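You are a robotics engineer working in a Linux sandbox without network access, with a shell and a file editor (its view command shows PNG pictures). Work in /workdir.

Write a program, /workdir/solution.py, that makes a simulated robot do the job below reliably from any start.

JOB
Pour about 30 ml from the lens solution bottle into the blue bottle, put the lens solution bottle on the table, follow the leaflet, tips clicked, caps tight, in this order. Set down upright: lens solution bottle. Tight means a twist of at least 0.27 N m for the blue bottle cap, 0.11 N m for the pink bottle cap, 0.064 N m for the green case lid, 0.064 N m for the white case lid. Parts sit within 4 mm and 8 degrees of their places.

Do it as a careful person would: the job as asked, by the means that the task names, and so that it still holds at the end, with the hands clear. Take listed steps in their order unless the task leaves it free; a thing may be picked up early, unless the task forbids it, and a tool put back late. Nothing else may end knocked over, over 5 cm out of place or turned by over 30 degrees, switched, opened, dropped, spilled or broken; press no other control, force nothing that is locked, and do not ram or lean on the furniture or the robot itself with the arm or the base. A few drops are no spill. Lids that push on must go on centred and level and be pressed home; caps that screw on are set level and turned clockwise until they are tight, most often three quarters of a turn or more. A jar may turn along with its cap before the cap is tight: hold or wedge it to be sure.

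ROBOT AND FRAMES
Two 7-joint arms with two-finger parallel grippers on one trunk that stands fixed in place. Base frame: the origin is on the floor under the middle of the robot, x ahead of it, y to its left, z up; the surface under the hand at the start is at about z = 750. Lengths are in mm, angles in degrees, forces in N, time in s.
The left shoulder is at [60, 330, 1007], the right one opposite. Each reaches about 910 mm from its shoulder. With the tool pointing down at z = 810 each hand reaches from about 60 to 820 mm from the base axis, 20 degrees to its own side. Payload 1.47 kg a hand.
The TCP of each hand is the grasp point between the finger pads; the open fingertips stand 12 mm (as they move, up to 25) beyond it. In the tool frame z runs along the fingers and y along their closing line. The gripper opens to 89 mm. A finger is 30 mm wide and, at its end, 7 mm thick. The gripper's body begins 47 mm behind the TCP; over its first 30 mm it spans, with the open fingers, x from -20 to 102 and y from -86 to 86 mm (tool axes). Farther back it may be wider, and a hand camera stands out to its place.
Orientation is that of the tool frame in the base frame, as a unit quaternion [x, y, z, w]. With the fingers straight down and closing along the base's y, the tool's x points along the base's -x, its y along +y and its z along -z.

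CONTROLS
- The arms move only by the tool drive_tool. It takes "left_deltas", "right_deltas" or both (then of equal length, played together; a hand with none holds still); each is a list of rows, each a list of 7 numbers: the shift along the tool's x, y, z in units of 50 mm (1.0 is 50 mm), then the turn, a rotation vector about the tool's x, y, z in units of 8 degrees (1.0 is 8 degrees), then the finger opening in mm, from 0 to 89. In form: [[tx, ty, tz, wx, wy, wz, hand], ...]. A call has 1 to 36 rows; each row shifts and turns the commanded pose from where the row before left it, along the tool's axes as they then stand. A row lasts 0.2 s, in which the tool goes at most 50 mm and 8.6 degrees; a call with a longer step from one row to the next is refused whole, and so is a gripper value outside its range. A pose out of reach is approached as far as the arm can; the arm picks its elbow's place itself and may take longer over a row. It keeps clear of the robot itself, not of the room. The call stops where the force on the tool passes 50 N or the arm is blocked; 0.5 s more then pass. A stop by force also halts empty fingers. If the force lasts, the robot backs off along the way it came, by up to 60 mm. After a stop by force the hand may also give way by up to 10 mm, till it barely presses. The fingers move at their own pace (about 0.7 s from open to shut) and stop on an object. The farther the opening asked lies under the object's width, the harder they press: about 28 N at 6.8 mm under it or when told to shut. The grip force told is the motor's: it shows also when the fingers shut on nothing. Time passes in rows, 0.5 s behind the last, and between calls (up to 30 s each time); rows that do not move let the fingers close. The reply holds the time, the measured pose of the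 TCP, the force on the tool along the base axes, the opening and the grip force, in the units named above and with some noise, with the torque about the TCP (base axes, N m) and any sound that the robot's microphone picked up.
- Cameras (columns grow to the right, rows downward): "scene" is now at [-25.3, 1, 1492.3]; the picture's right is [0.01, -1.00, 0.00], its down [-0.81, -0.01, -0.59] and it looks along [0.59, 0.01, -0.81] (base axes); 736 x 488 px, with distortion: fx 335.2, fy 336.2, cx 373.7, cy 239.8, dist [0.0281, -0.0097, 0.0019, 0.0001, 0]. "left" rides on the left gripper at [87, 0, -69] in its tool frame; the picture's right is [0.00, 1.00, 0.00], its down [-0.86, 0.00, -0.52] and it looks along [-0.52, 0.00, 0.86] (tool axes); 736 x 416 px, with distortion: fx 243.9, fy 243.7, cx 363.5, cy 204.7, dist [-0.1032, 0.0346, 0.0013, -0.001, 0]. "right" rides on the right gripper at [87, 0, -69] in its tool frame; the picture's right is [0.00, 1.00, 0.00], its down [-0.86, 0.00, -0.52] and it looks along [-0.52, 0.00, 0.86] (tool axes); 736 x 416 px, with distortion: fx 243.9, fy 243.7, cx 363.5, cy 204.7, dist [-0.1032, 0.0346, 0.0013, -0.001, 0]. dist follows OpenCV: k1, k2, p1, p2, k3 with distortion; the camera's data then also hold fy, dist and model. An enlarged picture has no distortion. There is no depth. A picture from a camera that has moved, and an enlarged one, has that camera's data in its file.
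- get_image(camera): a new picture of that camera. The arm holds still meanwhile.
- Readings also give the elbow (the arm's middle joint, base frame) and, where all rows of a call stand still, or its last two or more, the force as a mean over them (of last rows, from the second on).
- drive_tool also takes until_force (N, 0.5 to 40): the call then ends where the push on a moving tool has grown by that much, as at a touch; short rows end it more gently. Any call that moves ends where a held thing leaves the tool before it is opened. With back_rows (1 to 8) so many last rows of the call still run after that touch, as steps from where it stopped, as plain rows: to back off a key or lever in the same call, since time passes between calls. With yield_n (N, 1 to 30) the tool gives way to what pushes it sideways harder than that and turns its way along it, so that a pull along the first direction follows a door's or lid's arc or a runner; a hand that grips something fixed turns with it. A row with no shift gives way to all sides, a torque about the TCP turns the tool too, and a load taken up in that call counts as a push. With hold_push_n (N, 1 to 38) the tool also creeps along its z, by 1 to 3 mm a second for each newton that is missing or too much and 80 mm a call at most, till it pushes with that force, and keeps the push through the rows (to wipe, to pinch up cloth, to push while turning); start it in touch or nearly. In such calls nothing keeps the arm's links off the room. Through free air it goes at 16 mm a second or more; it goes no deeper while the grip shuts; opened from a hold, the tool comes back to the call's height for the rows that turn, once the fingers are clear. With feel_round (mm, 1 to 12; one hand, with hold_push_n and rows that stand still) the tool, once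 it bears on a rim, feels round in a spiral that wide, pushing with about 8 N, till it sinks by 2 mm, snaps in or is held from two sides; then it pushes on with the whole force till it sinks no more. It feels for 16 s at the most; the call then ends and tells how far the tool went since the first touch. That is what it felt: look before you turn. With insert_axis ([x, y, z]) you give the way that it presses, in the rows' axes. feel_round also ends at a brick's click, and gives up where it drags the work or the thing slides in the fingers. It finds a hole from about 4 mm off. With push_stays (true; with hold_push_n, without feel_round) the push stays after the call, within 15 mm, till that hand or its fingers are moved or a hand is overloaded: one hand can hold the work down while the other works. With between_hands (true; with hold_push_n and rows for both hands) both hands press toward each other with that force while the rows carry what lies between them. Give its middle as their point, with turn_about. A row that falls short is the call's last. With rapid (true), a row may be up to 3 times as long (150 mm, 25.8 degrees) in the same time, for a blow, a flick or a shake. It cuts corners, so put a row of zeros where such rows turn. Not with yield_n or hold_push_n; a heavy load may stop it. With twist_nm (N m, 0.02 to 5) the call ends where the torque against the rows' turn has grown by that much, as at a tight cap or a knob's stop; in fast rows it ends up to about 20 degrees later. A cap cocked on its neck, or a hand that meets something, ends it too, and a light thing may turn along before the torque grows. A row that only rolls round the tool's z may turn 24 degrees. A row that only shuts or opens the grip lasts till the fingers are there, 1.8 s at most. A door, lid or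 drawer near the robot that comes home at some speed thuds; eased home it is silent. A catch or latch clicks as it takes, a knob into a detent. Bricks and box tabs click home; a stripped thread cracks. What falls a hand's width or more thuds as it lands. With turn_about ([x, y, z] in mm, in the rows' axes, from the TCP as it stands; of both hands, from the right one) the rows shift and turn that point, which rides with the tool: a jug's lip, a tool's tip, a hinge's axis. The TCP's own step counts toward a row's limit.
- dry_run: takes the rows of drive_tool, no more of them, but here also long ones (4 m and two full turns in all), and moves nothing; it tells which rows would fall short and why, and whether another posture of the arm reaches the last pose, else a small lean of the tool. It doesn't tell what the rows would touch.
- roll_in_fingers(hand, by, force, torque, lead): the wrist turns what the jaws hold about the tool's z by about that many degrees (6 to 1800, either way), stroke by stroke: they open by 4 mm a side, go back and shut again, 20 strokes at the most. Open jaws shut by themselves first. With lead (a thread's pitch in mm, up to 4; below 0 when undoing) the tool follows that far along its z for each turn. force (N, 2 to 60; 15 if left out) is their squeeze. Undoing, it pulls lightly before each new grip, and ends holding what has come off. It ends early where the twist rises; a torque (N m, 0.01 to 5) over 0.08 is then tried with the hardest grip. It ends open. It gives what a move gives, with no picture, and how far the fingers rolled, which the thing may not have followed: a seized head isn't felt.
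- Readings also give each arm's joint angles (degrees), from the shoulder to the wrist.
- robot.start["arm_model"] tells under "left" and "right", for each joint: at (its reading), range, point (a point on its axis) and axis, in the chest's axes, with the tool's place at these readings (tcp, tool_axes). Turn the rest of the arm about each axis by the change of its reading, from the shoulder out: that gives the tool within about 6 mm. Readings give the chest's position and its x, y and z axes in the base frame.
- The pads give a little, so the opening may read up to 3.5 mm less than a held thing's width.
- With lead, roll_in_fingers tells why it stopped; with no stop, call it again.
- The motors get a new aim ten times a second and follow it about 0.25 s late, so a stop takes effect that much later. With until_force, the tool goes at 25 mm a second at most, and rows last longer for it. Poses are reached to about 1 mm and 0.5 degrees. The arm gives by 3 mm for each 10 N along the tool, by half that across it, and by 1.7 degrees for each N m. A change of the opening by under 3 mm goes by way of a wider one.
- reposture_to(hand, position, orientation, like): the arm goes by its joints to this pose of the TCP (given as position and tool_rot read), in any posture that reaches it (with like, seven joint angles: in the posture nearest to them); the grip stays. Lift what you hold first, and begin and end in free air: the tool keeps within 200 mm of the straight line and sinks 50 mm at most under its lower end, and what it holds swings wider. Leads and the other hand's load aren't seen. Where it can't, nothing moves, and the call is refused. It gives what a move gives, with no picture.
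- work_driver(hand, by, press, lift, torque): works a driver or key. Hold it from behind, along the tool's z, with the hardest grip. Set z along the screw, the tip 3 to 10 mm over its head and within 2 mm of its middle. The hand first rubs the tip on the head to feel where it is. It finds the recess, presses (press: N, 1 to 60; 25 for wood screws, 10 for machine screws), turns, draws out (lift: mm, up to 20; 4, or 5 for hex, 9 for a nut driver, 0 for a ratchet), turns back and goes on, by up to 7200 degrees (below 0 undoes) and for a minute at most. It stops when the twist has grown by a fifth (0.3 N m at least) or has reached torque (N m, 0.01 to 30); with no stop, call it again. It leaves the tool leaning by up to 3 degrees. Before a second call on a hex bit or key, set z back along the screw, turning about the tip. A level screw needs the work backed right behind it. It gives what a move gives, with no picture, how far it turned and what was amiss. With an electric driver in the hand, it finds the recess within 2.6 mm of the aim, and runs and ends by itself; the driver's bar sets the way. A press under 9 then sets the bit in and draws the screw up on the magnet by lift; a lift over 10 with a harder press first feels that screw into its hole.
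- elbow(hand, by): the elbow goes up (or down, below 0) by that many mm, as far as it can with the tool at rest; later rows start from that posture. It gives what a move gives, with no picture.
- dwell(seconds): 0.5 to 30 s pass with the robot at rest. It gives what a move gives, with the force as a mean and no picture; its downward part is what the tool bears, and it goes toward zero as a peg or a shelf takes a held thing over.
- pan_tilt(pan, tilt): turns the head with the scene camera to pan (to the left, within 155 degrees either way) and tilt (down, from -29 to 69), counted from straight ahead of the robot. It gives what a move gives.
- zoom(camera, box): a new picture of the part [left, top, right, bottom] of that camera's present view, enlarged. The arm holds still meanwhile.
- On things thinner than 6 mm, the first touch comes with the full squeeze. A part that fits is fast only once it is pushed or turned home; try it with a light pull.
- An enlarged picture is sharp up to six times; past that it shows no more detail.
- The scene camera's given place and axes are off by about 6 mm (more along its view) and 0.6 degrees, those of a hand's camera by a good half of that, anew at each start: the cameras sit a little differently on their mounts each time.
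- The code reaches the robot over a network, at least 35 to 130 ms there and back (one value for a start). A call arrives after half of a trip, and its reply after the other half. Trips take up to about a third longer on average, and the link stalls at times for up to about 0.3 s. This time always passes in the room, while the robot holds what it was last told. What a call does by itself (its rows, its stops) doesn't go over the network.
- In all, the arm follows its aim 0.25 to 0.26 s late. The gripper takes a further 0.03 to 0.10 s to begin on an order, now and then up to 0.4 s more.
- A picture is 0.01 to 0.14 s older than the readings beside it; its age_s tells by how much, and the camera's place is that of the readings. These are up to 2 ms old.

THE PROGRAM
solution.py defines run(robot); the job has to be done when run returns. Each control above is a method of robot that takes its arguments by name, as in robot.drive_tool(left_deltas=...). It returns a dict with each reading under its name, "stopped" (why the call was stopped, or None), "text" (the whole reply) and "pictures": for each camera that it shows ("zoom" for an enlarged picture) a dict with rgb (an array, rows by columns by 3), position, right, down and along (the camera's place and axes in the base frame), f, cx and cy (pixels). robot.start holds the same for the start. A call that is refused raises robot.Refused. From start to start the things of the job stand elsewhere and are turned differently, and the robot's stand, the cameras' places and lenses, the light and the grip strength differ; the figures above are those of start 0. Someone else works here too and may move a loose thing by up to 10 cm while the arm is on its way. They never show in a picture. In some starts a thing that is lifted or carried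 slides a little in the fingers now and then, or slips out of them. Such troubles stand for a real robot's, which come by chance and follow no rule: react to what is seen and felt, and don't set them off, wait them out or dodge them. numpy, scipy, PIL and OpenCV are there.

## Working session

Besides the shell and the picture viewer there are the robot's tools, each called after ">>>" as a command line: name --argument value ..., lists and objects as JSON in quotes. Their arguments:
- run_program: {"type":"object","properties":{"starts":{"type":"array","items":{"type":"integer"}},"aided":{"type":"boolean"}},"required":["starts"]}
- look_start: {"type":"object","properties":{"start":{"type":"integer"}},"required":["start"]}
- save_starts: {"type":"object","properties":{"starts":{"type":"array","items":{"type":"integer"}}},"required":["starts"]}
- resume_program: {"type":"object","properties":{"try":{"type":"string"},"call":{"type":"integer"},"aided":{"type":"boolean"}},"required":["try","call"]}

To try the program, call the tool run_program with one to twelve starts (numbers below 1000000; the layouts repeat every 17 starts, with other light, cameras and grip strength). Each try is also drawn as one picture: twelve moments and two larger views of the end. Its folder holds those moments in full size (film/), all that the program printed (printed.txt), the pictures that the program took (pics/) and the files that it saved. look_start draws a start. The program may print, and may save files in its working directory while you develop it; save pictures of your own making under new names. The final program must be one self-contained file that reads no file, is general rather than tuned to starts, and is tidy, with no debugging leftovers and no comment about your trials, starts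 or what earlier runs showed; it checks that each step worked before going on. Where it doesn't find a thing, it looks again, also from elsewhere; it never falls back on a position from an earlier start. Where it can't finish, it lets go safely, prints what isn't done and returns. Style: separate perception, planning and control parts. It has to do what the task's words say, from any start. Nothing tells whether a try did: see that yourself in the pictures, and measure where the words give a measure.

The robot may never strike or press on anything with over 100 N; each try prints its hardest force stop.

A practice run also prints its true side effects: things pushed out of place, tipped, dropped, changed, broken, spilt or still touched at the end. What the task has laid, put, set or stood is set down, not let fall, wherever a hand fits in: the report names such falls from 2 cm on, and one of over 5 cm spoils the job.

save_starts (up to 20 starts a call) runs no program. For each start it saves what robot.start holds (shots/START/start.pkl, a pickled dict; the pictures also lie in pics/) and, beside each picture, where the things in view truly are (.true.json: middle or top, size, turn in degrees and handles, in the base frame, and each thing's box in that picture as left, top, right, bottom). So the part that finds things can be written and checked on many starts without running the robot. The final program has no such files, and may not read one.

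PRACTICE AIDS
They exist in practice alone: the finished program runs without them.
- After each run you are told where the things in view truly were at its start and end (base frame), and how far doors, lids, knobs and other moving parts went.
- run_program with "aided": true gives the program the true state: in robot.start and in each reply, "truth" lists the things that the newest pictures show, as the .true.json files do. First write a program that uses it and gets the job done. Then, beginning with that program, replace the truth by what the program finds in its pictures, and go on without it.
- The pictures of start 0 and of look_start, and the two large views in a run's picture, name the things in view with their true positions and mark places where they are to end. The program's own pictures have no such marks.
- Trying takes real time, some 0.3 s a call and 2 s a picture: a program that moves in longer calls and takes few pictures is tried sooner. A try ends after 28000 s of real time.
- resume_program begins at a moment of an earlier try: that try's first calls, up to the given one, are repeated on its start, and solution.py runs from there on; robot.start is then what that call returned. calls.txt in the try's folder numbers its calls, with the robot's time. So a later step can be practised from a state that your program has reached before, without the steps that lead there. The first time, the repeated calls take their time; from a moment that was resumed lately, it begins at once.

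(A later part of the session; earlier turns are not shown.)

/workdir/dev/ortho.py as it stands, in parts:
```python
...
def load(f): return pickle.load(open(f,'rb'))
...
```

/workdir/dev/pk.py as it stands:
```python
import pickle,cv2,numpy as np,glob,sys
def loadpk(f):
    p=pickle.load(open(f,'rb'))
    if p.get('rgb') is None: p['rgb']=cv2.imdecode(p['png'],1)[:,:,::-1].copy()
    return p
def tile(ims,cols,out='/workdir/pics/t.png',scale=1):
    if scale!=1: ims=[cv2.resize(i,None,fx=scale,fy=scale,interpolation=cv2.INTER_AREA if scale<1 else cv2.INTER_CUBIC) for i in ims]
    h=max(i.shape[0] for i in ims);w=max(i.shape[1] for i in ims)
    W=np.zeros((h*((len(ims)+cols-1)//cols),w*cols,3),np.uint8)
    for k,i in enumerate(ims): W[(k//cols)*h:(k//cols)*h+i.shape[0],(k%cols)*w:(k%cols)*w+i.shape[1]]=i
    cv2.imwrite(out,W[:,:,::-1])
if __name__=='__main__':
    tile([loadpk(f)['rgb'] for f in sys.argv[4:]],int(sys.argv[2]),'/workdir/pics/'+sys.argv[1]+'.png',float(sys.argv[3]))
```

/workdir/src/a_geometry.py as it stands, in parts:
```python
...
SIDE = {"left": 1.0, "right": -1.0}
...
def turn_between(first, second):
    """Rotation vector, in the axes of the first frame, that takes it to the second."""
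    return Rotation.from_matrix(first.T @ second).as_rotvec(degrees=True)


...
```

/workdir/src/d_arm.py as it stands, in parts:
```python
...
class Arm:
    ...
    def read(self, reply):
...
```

```bash
cd /workdir && cat dev/dbg.py dev/probe.sh dev/sim.py dev/sims.sh dev/sub.py dev/vw.py dev/env.py; tail -60 runs/028_start6/solution.py
```

```text
import pickle,time
np.set_printoptions(precision=2,suppress=True,linewidth=200)
TN={'caddy':'travel caddy','case':'twin case','lens bottle':'lens solution bottle','blue bottle':'blue bottle','pink bottle':'pink bottle','blue cap':'blue bottle cap','pink cap':'pink bottle cap','blue tip':'blue dropper tip','pink tip':'pink dropper tip','green lid':'green case lid','white lid':'white case lid'}
SKIP=('time','left_','right_','chest','head')
def notes(rep): return [l[:150] for l in rep['text'].split('\n') if not l.startswith(SKIP) and 'joints allow' not in l and not l.startswith(('pictures','truth'))]
class D: t=0;n=0;truth={};last=None;calls=0;file=None;keep=True
def log(*a):
    D.file=D.file or open('log.txt','w');print('%4.0f c%d'%(D.t,D.calls),*a,file=D.file,flush=True)
class Spy:
    def __init__(s,robot): s.r=robot;s.start=robot.start;s.Refused=robot.Refused
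    def __getattr__(s,k):
        def call(**kw):
            rep=getattr(s.r,k)(**kw);D.calls+=1;D.t=rep.get('time',D.t)
            if rep.get('truth'): D.truth={t['name']:t for t in rep['truth']}
            if k not in('zoom','get_image','dry_run'):
                n=[x for x in notes(rep) if 'changed by as much' not in x and 'twist' not in x and 'torque' not in x]
                if n and k!='dwell': log('   !',k,*n)
            return rep
        return call
def tr(name):
    t=D.truth.get(TN[name]);return t and (np.array(t['centre']),t['yaw'],t['tilt'])
def cmp(thing):
    t=tr(thing.name)
    return 'm%.2f'%thing.match+(' at %s err %s lean %.0f/%d'%(thing.middle,thing.middle-t[0],thing.lean,t[2])+('' if thing.shape.round else ' yaw %.1f'%wrap(thing.yaw-t[1])) if t else ' at %s'%thing.middle)
def plain(t): return t and (t.name,t.p,t.R,t.match)
def wrap_fn(cls,name,after=None,before=None):
    f=getattr(cls,name) if cls else globals()[name]
    def g(*a,**k):
        if before: before(*a,**k)
        try: r=f(*a,**k)
        except Setback as e:
            if not getattr(e,'told',0): log('   SETBACK in',name,e);e.told=1
            raise
        if after: after(r,*a,**k)
        return r
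    setattr(cls,name,g) if cls else globals().__setitem__(name,g)
def keep(view,hand,picture):
    D.n+=1;J=D.job
    pickle.dump({**picture,'rgb':None,'png':cv2.imencode('.png',picture['rgb'][:,:,::-1])[1],'tcp':hand.p,'R':hand.R,'width':hand.width,'hand':hand.name,'truth':list(D.truth.values()),'t':D.t,
      'camera':(hand.camera.board_colour,hand.camera.shift,hand.camera.twist),'things':[plain(t) for t in J.world.others()] if J.world else [],'load':plain(hand.load),
      'other':(lambda o:(o.p,o.R,o.width,plain(o.load),o.stance.spheres()))(J.other(hand))},open('v%03d.pk'%D.n,'wb'))
wrap_fn(Hand,'view_of',keep)
wrap_fn(Handling,'__init__',lambda r,s,robot:setattr(D,'job',s))
wrap_fn(None,'locate',lambda r,t,v,reach:log(' v%d'%D.n,'see',t.name,cmp(r),'moved %.1f'%flat_distance(r.p,t.p)))
wrap_fn(Handling,'see_load',lambda r,s,h:log(' v%d'%D.n,'load',cmp(r.carried(h.p,h.R)),'slide',r.middle-h.load.middle,'believed',cmp(h.held)[-36:]))
wrap_fn(Handling,'survey',lambda r,s,a:log('survey',*['%s %s/%.2f'%(n,'%.0f'%flat_distance(t.middle,tr(n)[0]) if tr(n) else '?',t.match) for n,t in s.world.things.items()],len(s.world.clutter)))
wrap_fn(Handling,'calibrate_camera',lambda r,s,h:log('cal',h.name,h.camera.shift,h.camera.twist,cmp(s.world.things['caddy'])))
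wrap_fn(Handling,'take',None,lambda s,c,n:log('take',n,c and '%s h%.0f t%.0f cost %.1f'%(c.end.chain.name,c.end.pose.heading,c.end.pose.tilt,c.cost)))
wrap_fn(Handling,'close_on',lambda r,s,h,t:h.load is None and t.name not in s.world.seated and log('  grip',h.width,h.reply[h.name+'_grip_force'],h.force))
wrap_fn(Handling,'put_down',None,lambda s,h,t:log('put_down',h.load.name))
wrap_fn(Arm,'touch',lambda r,h,g,*a,**k:log('  touch',r,'short',h.p-g.p,'F',h.force))
wrap_fn(Assembly,'insert',lambda r,s,h,p,seat:log('  inserted',h.p-p.p))
wrap_fn(Assembly,'screw',None,lambda s,n,c:log('screw',n,c and '%s h%.0f..%.0f'%(c.end.chain.name,c.poses[1].heading,c.end.pose.heading)))
wrap_fn(Assembly,'stroke',lambda r,s,h,e,*a:(r>.04 or np.linalg.norm(h.force)>8) and log('  stroke %.3f'%r,'left %.0f'%(h.aim.heading-e.heading),'F',h.force,'w',h.width))
for _n in('travel','move','look'): wrap_fn(Hand,_n)
for _n in('start_course','check_way','locate','thing'): wrap_fn(Handling,_n)
#!/bin/bash
# usage: dev/probe.sh < body ; builds solution.py from src modules (without the job's run) + debug helpers + body
cd /workdir; cat $(ls src/*.py | grep -v z_) dev/dbg.py - > solution.py
exec(open('/workdir/dev/env.py').read())
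import layouts
d0=pickle.load(open('/workdir/shots/0/start.pkl','rb'))
CH={n:Chain(d0,n) for n in SIDE}
def parked():
    return {n:Stance(CH[n],PARKED[n],CH[n].track(PARKED_JOINTS,PARKED[n]),OPEN) for n in SIDE}
def world_of(s,rng=None):
    T=layouts.things(s);tc=T['table']['top']
    b=T.get('cream work board');bp=vec(*b['centre'][:2],758) if b else vec(tc[0]-250,{3:-75,11:55,12:-90}[s],758)
    R=rot_z(b['yaw']+90 if b else 0)
    W=World(Thing('board',BOARD,'pale',bp,R),Thing('leaflet',LEAFLET_FOOT,'pale',vec(bp[0]+215,bp[1],750),np.eye(3)))
    W.on_table=W.wood=(MAP[...,0]>bp[0]-200)&(MAP[...,1]<bp[1]+600)&(W.off_leaflet(MAP+750*UP)>0)
    for n in PARTS: W.things[n]=true_thing(n,T)
    L=W.things['lens bottle'].p;W.clutter=[(L[0]+165,L[1]+20,25,795)]
    return W
def job(W,say):
    S=parked();ok=True;say('C%d,%d/%d'%(*W.things['caddy'].p[:2],W.things['caddy'].yaw))
    for n in S:
        st=S[n];k=0
        for opts in calibration_options(n,W.things['caddy']):
            c=best_course(st,opts,Room(W,other_arm(S,n)))
            if c: st=c.end;k+=1
        if k<5: say('cal',n[0],k)
    L=W.things['lens bottle'];t0=time.time()
    pick,tg=transfer(S,L,standing_places(L,W,W.board.at(vec(230,410,0))),0,W,SIDE_GRIP)
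    if not pick: say('NO LENS PICK');return False
    pour,watch=pouring_courses(pick.end,S['right'],W.things['blue bottle'],W)
    say('lens h%d'%pick.poses[0].heading,'->%d,%d'%tuple(tg.p[:2]-W.board.p[:2]),*(['pour h%d %.1f w%d %.1f'%(pour.end.pose.heading,pour.cost,wrap(watch.end.pose.heading-pour.end.pose.heading),watch.cost)] if pour else ['NO POUR']),'%.0fs|'%(time.time()-t0))
    W.things['lens bottle']=tg
    for n in ('blue bottle','pink bottle','blue tip','pink tip','blue cap','pink cap','case','green lid','white lid'):
        t0=time.time();t=W.things[n]
        pick,tg=transfer(S,t,[in_its_seat(n,W)],SEATS[n].depth,W);o=''
        if not pick:
            pick,tg=transfer(S,t,standing_places(t,W,vec(400,0,0)),0,W,ANY_GRIP);o='relay'
            if pick: W.things[n]=t=tg;pick,tg=transfer(S,t,[in_its_seat(n,W)],SEATS[n].depth,W)
        if not pick: say('NO',n,o);ok=False
        W.things[n]=in_its_seat(n,W);W.seated.add(n)
        o=(pick.end.chain.name[0].upper() if pick else '')+o
        for n in ('blue cap','pink cap') if n=='pink cap' else [n] if 'lid' in n else ():
          if 'cap' in n:
            h,c=capping_courses(S,W.things[n],W.things[n[:4]+' bottle'],W)
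            o+=' %s%d/%d %.1f %d %.1f'%(h.end.chain.name[0],h.end.pose.heading,h.end.pose.tilt,h.cost,c.poses[0].heading-c.end.pose.heading,c.cost) if h else ' NO HOLD'
            if not h: ok=False
            W.things[n]=W.things[n].moved(-4*UP)
          if 'lid' in n:
            c=lid_course(S,W.things[n],W);o+=' %s%d'%(c.end.chain.name[0],c.poses[0].heading-c.end.pose.heading) if c else ' NO TURN'
            if not c: ok=False
        say(o+(' %.0fs'%(time.time()-t0) if time.time()-t0>5 else '')+',')
    return ok
def random_world(s):
    rng=np.random.default_rng(s);W=world_of(s%17);L=W.things['lens bottle'];W.things={'lens bottle':L}
    for n in PARTS:
        if n=='lens bottle': continue
        while 1:
            r=PARTS[n][0].radius;u=rng.uniform(-1,1,2)*((135,170) if n=='caddy' else (150,290))
            t=Thing.named(n,W.board.at(vec(*u,0)),rot_z(rng.uniform(-180,180)))
            if n=='caddy' and not(-200<t.p[1]<70): continue
            if min(W.room_round(vec(*c[:3]))-c[2] for c in t.columns)>22: break
        W.things[n]=t
    return W
if __name__=='__main__':
    for s in map(int,sys.argv[1:]):
        out=[];t0=time.time();job(world_of(s) if s<17 else random_world(s),lambda *a:out.extend(map(str,a)));print(s,*out,'%.0fs'%(time.time()-t0),flush=True)
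cd /workdir; export OMP_NUM_THREADS=1; m=$((($1+$2)/2)); (timeout 570 python3 dev/sim.py $(seq $1 $m) > /tmp/a.txt 2>&1 & timeout 570 python3 dev/sim.py $(seq $((m+1)) $2) > /tmp/b.txt 2>&1; wait); cat /tmp/a.txt /tmp/b.txt
def sub(f,a,b,n=1):
    f='/workdir/src/'+f+'.py' if '/' not in f else f
    s=open(f).read();assert s.count(a)==n,(f,a,s.count(a));open(f,'w').write(s.replace(a,b))
# usage: vw.py cols  run:n[:thing] ...   overlays of believed things
exec(open('/workdir/dev/env.py').read())
DELTA={}
def fixpose(p,run):
    if run[:3]>'031': return
    d=pickle.load(open('/workdir/shots/%s/start.pkl'%run.split('start')[1],'rb'));h=p['hand'];q=d['pictures'][h];R0=Rotation.from_quat(d[h+'_tool_rot']).as_matrix()
    A=lambda q:np.array([q[k] for k in('right','down','along')])
    m=R0.T@(np.array(q['position'])-d[h+'_position'])
    G=[pickle.load(open(f,'rb')) for f in sorted(glob.glob(f'/workdir/runs/{run}/v*.pk'))[:16]] if (run,h) not in DELTA else []
    G=[g for g in G if g['hand']==h]
    if G: DELTA[run,h]=np.linalg.lstsq(np.vstack([np.hstack([g['R'],np.eye(3)]) for g in G]),np.concatenate([g['position']-g['tcp'] for g in G]),rcond=None)[0]
    p['position']=p['tcp']+p['R']@DELTA[run,h][:3]
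def lv(run,n):
    p=loadpk(glob.glob(f'/workdir/runs/{run}/v{int(n):03d}.pk')[0]);fixpose(p,run);v=mkview(p,Camera(*p['camera']))
    mk=lambda t:replace(Thing.named(*t[:3]),match=t[3])
    v.things={t[0]:mk(t) for t in p['things']};v.load=p['load'] and mk(p['load']);v.T={t['name']:t for t in p['truth']}
    v.hide_spheres(*p['other'][4])
    if v.load: v.things[v.load.name]=v.load.carried(p['tcp'],p['R'])
    return v
if __name__=='__main__':
    ims=[]
    for a in sys.argv[2:]:
        run,n,*nm=a.split(':');v=lv(run.replace('_','_start'),n)
        ts=[v.things[x.replace('_',' ')] for x in nm if x!='fit']
        if 'fit' in nm: ts=[locate(t,unobstructed(v,t,[o for o in v.things.values() if o is not t]),5) for t in ts]
        im=draw(v,ts) if nm else v.rgb;ims.append(cv2.resize(im,None,fx=480/im.shape[1],fy=480/im.shape[1],interpolation=cv2.INTER_AREA))
    tile(ims,int(sys.argv[1]))
import sys,glob,time,pickle;sys.path.insert(0,'/workdir/dev')
for _f in sorted(glob.glob('/workdir/src/*.py')): exec(compile(open(_f).read(),_f,'exec'))
from pk import loadpk,tile
np.set_printoptions(precision=2,suppress=True,linewidth=200)
TN={'caddy':'travel caddy','case':'twin case','lens bottle':'lens solution bottle','blue bottle':'blue bottle','pink bottle':'pink bottle','blue cap':'blue bottle cap','pink cap':'pink bottle cap','blue tip':'blue dropper tip','pink tip':'pink dropper tip','green lid':'green case lid','white lid':'white case lid'}
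def mkview(f,cam):
    p=loadpk(f) if isinstance(f,str) else f
    sp=None
    if p.get('tcp') is not None and 'width' in p:
        c,r=hand_spheres(p['width']);sp=(p['tcp']+c@p['R'].T,r)
    v=View(p,cam,sp);v.pk=p;return v
def true_thing(name,T):
    t=T[TN[name]];return Thing.named(name,[*t['centre'][:2],t['foot_top_z'][0]],rot_z(t['yaw']+(90 if name in('caddy',) else 0)*0))
def draw(view,things,s=1,meas=True,reach=1.5):
    im=cv2.resize(view.rgb,None,fx=s,fy=s,interpolation=cv2.INTER_CUBIC)
    h=cv2.resize(view.hidden,None,fx=s,fy=s,interpolation=cv2.INTER_NEAREST)>0
    im[h]=im[h]//2+np.array([40,40,0],np.uint8)
    for t in things:
        for P,N,_ in edges_of(t,view):
            for u in (view.project(P)+.5)*s-.5: cv2.circle(im,(int(round(u[0])),int(round(u[1]))),1,(255,255,0),-1)
        if meas:
            P,N,m,w=measure_edges(t,view,reach)
            if len(P):
                for u,ww in zip((view.project(P+N*m[:,None])+.5)*s-.5,w): cv2.circle(im,(int(round(u[0])),int(round(u[1]))),1,(0,255,255) if ww>.6 else (255,0,0),-1)
    return im
def crop(view,thing,im,s=1,half=None):
    u=view.project(thing.middle)*s;h=int((half or max(thing.shape.radius,thing.shape.height/2)*1.35+4)/view.pixel_size(thing.middle)*s)
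    return cv2.resize(cv2.getRectSubPix(im,(2*h,2*h),(float(u[0]),float(u[1]))),(400,400),interpolation=cv2.INTER_CUBIC)
POUR (run 012): left hand side grasp, camera ON TOP: Rg=Rz(az)@Ry(-(90-20))@DOWN@Rz(180), 72 above table; tip about closing axis; right cam watches at el 25. weight 2.95N, onset ~79deg, ~12ml/deg; slow flow dribbles back ~10mm along the neck. Level visible in blue bottle.
dry_run reply text: 'every row is in reach' | 'left hand would fall short: ...'. drive: '<hand> hand out of reach' in text.
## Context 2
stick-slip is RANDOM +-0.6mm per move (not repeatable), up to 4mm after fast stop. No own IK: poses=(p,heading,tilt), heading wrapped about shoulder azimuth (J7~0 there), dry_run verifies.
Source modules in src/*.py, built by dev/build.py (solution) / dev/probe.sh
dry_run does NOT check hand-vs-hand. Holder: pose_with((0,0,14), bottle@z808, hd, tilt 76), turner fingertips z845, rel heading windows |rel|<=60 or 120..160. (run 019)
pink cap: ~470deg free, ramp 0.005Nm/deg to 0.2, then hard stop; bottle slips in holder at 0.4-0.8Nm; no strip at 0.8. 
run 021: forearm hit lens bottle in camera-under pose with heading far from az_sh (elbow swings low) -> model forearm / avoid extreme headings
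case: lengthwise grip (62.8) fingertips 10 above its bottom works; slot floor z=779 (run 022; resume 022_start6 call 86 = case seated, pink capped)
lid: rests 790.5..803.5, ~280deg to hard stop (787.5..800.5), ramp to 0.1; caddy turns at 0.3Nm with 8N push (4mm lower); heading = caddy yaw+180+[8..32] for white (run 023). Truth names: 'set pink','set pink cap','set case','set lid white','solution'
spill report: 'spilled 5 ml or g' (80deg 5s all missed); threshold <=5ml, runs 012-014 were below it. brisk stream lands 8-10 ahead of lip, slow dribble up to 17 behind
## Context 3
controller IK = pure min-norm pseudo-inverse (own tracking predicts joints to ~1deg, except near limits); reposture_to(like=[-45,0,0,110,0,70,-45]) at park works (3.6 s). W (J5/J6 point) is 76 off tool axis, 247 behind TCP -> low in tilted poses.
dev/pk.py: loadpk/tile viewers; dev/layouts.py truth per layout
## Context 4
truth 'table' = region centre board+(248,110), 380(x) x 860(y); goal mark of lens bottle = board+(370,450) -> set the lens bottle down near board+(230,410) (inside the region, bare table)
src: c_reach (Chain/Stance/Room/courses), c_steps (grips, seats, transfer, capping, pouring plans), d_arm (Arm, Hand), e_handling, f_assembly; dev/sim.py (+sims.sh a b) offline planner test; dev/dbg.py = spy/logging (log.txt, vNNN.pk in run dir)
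        def call(**kw):
            rep=getattr(s.r,k)(**kw);D.calls+=1;D.t=rep.get('time',D.t)
            if rep.get('truth'): D.truth={t['name']:t for t in rep['truth']}
            if k not in('zoom','get_image','dry_run'):
                n=[x for x in notes(rep) if 'changed by as much' not in x and 'twist' not in x and 'torque' not in x]
                if n and k!='dwell': log('   !',k,*n)
            return rep
        return call
def tr(name):
    t=D.truth.get(TN[name]);return t and (np.array(t['centre']),t['yaw'],t['tilt'])
def cmp(thing):
    t=tr(thing.name)
    return 'm%.2f'%thing.match+(' at %s err %s lean %.0f/%d'%(thing.middle,thing.middle-t[0],thing.lean,t[2])+('' if thing.shape.round else ' yaw %.1f'%wrap(thing.yaw-t[1])) if t else ' at %s'%thing.middle)
def plain(t): return t and (t.name,t.p,t.R,t.match)
def wrap_fn(cls,name,after=None,before=None):
    f=getattr(cls,name) if cls else globals()[name]
    def g(*a,**k):
        if before: before(*a,**k)
        try: r=f(*a,**k)
        except Setback as e:
            if not getattr(e,'told',0): log('   SETBACK in',name,e);e.told=1
            raise
        if after: after(r,*a,**k)
        return r
    setattr(cls,name,g) if cls else globals().__setitem__(name,g)
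def keep(view,hand,picture):
    D.n+=1;J=D.job
    pickle.dump({**picture,'rgb':None,'png':cv2.imencode('.png',picture['rgb'][:,:,::-1])[1],'tcp':hand.p,'R':hand.R,'width':hand.width,'hand':hand.name,'truth':list(D.truth.values()),'t':D.t,
      'camera':(hand.camera.board_colour,hand.camera.shift,hand.camera.twist),'things':[plain(t) for t in J.world.others()] if J.world else [],'load':plain(hand.load),
      'other':(lambda o:(o.p,o.R,o.width,plain(o.load),o.stance.spheres()))(J.other(hand))},open('v%03d.pk'%D.n,'wb'))
wrap_fn(Hand,'view_of',keep)
wrap_fn(Handling,'__init__',lambda r,s,robot:setattr(D,'job',s))
wrap_fn(None,'locate',lambda r,t,v,reach:log(' v%d'%D.n,'see',t.name,cmp(r),'moved %.1f'%flat_distance(r.p,t.p)))
wrap_fn(Handling,'see_load',lambda r,s,h:log(' v%d'%D.n,'load',cmp(r.carried(h.p,h.R)),'slide',r.middle-h.load.middle,'believed',cmp(h.held)[-36:]))
wrap_fn(Handling,'survey',lambda r,s,a:log('survey',*['%s %s/%.2f'%(n,'%.0f'%flat_distance(t.middle,tr(n)[0]) if tr(n) else '?',t.match) for n,t in s.world.things.items()],len(s.world.clutter)))
wrap_fn(Handling,'calibrate_camera',lambda r,s,h:log('cal',h.name,h.camera.shift,h.camera.twist,cmp(s.world.things['caddy'])))
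wrap_fn(Handling,'take',None,lambda s,c,n:log('take',n,c and '%s h%.0f t%.0f cost %.1f'%(c.end.chain.name,c.end.pose.heading,c.end.pose.tilt,c.cost)))
wrap_fn(Handling,'close_on',lambda r,s,h,t:h.load is None and t.name not in s.world.seated and log('  grip',h.width,h.reply[h.name+'_grip_force'],h.force))
wrap_fn(Handling,'put_down',None,lambda s,h,t:log('put_down',h.load.name))
wrap_fn(Arm,'touch',lambda r,h,g,*a,**k:log('  touch',r,'short',h.p-g.p,'F',h.force))
wrap_fn(Assembly,'insert',lambda r,s,h,p,seat:log('  inserted',h.p-p.p))
wrap_fn(Assembly,'screw',None,lambda s,n,c:log('screw',n,c and '%s h%.0f..%.0f'%(c.end.chain.name,c.poses[1].heading,c.end.pose.heading)))
wrap_fn(Assembly,'stroke',lambda r,s,h,e,*a:(r>.04 or np.linalg.norm(h.force)>8) and log('  stroke %.3f'%r,'left %.0f'%(h.aim.heading-e.heading),'F',h.force,'w',h.width))
for _n in('travel','move','look'): wrap_fn(Hand,_n)
for _n in('start_course','check_way','locate','thing'): wrap_fn(Handling,_n)
def run(robot):
    J=Assembly(Spy(robot))
    for h in J.hands.values(): h.untwist()
    J.survey(0)
    for h in J.hands.values(): J.calibrate_camera(h)
    steps=[(J.seat,n) for n in('blue bottle','pink bottle','blue tip','pink tip','blue cap','pink cap')]+[(J.tighten_cap,'blue cap'),(J.tighten_cap,'pink cap'),(J.seat,'case'),(J.seat,'green lid'),(J.tighten_lid,'green lid'),(J.seat,'white lid'),(J.tighten_lid,'white lid')]
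    for f,n in steps:
        for a in range(3):
            try:
                J.world.attempt=a
                if a: J.park_empty_hands();J.survey(a)
                if f!=J.seat or n not in J.world.seated: f(n)
                break
            except Setback as e: log('SETBACK',n,e)
        else: print('gave up',n);return
```

View /workdir/start0/pics/000_scene.png

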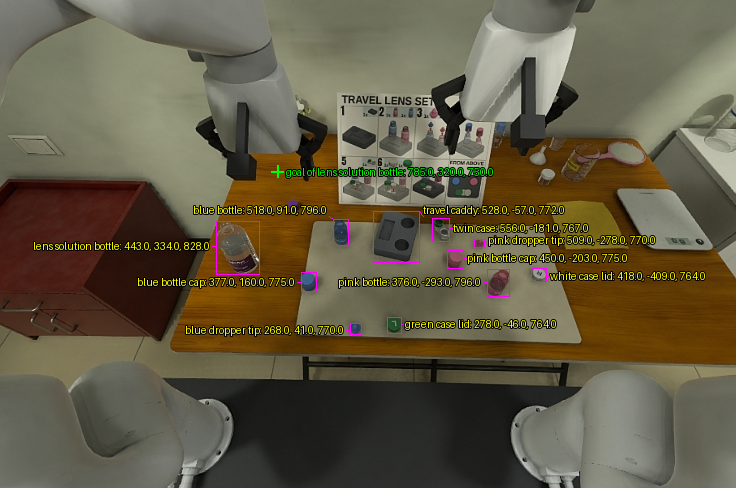

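```bash
cd /workdir && grep -l "left the tool" runs/*/log.txt runs/*/printed.txt 2>/dev/null; for f in $(grep -l "left the tool" runs/*/log.txt); do grep -B6 -A8 "left the tool" $f | cut -c1-220; done; ls runs | tr '\n' ' '; du -sh runs; df -h /workdir | tail -1
cat > /tmp/a.py <<'E'
exec(open('/workdir/dev/env.py').read())
d=pickle.load(open('/workdir/shots/0/start.pkl','rb'))
A=lambda q:np.array([q[k] for k in('right','down','along')])
for h in SIDE:
    R0=Rotation.from_quat(d[h+'_tool_rot']).as_matrix();M=A(d['pictures'][h])@R0
    print(h,d[h+'_tool_rot'],M.round(4).tolist())
    for f in sorted(glob.glob('/workdir/runs/030_start0/v*.pk'))[:24]:
        p=pickle.load(open(f,'rb'))
        if p['hand']==h: print(f[-7:],'dist' in p,turn_between((M@p['R'].T).T,A(p).T),p['R'].T@(p['position']-p['tcp']))
E
python3 /tmp/a.py
```

```text
runs/028_start5/log.txt
 635 c390    ! drive_tool the left forearm leant on something, up to 5 N
 648 c395 take case left h70 t0 cost 0.2
 653 c398  v57 see case m0.95 at [571.24 180.15 767.  ] err [ 0.24 -0.85  0.  ] lean 0/0 yaw 0.8 moved 0.5
 657 c400   touch False short [ 1.56  0.35 -0.03] F [0.4 1.4 0.3]
 657 c401  v58 see case m0.91 at [571.27 180.2  767.  ] err [ 0.27 -0.8   0.  ] lean 0/0 yaw 0.9 moved 0.1
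 661 c406   grip 62.4 28.1 [-0.27 -0.12  0.18]
 666 c409    ! drive_tool stopped in row 12 (left hand): the held thing left the tool; the commanded pose is now the measured one
 666 c409    SETBACK in move the left arm was held up: stopped in row 12 (left hand): the held thing left the tool; the commanded pose is now the measured one
 666 c409 SETBACK case the left arm was held up: stopped in row 12 (left hand): the held thing left the tool; the commanded pose is now the measured one
 683 c419 survey caddy 2/0.95 lens bottle 13/0.47 green lid 1/0.72 white lid 2/0.81 blue bottle 3/0.50 pink bottle 2/0.51 blue tip 2/0.95 pink tip 3/0.91 blue cap 2/0.63 pink cap 3/0.61 61
 688 c423  v62 see caddy m0.89 at [459.73 -82.5  771.33] err [ 0.73 -1.5  -0.67] lean 0/0 yaw 0.5 moved 3.2
 688 c424  v63 load m0.27 at [471.24 -81.24 828.18] err [ -68.76 -163.24   61.18] lean 35/0 yaw -30.4 slide [0.57 0.06 1.02] believed  -163.13   62.2 ] lean 0/0 yaw -30.4
 699 c432   touch True short [-0.46  0.13  7.37] F [0.4 0.1 0.9]
 699 c432   inserted [-0.46  0.13  1.57]
 702 c435  v64 see case m0.11 at [488.17 -81.71 787.33] err [ -51.83 -163.71   20.33] lean 0/0 yaw -27.5 moved 3.7
 702 c435    SETBACK in locate the case is not where it was
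 702 c435 SETBACK case the case is not where it was
002_start6 003_start6 004_start6 005_start6 006_start6 007_start6 009_start6 010_start6 011_start6 012_start6 013_start6 014_start6 015_start6 016_start6 017_start6 018_start6 019_start6 020_start6 021_start6 022_start6 023_start6 024_start6 025_start0 025_start1 025_start10 025_start2 025_start3 025_start4 026_start6 027_start6 028_start2 028_start5 028_start6 029_start5 030_start0 030_start1 030_start11 030_start2 030_start3 030_start6 031_start0 866M	runs
/dev/vda        252G  2.4G   79G   3% /
left [0.0, 1.0, 0.0, 0.0] [[-0.0001, 1.0, 0.0011], [-0.856, 0.0004, -0.517], [-0.517, -0.001, 0.856]]
v001.pk True [ 0.1   0.18 -0.03] [ 85.67  -0.76 -69.7 ]
v002.pk True [-0.06  0.2  -0.01] [ 86.02  -0.67 -69.4 ]
v003.pk True [0.05 0.16 0.09] [ 85.59  -0.46 -69.58]
v007.pk False [-0.01  0.03 -0.  ] [ 87.22   1.21 -69.18]
v008.pk False [ 0.    0.15 -0.11] [ 85.53   0.53 -69.36]
v009.pk False [0.08 0.07 0.02] [ 85.29   0.33 -69.33]
v010.pk False [-0.02  0.12 -0.02] [ 85.9   -0.52 -69.38]
v011.pk False [-0.06  0.14  0.05] [ 86.67  -1.19 -69.25]
v017.pk False [-0.04  0.07  0.08] [ 86.59  -0.9  -68.93]
v018.pk True [-0.01  0.04  0.04] [ 86.5   -1.09 -68.69]
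v020.pk True [-0.08  0.14 -0.03] [ 85.73  -0.97 -69.75]
v021.pk True [-0.07  0.11  0.04] [ 85.99  -0.62 -69.42]
v022.pk True [0.09 0.11 0.02] [ 85.79  -0.91 -69.21]
v023.pk True [-0.1   0.16  0.07] [ 85.75  -0.87 -68.88]
right [0.0, 1.0, 0.0, 0.0] [[0.0, 1.0, 0.0011], [-0.8558, 0.0005, -0.5173], [-0.5173, -0.001, 0.8558]]
v004.pk True [0.03 0.18 0.03] [ 87.41  -0.43 -68.72]
v005.pk True [-0.04  0.07  0.01] [ 87.84  -0.02 -68.35]
v006.pk True [ 0.02  0.16 -0.04] [ 87.51  -0.16 -68.31]
v012.pk False [ 0.04 -0.02  0.07] [ 87.22  -0.78 -69.  ]
v013.pk False [-0.02  0.08 -0.07] [ 87.14  -0.18 -67.9 ]
v014.pk False [-0.    0.07 -0.05] [ 87.57   0.84 -68.48]
v015.pk False [-0.02  0.09  0.02] [ 86.89   1.19 -68.53]
v016.pk False [-0.01  0.03  0.06] [ 86.25   1.12 -69.1 ]
v019.pk False [0.14 0.04 0.07] [ 87.07  -1.1  -69.6 ]
v024.pk False [0.14 0.04 0.07] [ 87.07  -1.1  -69.6 ]
```

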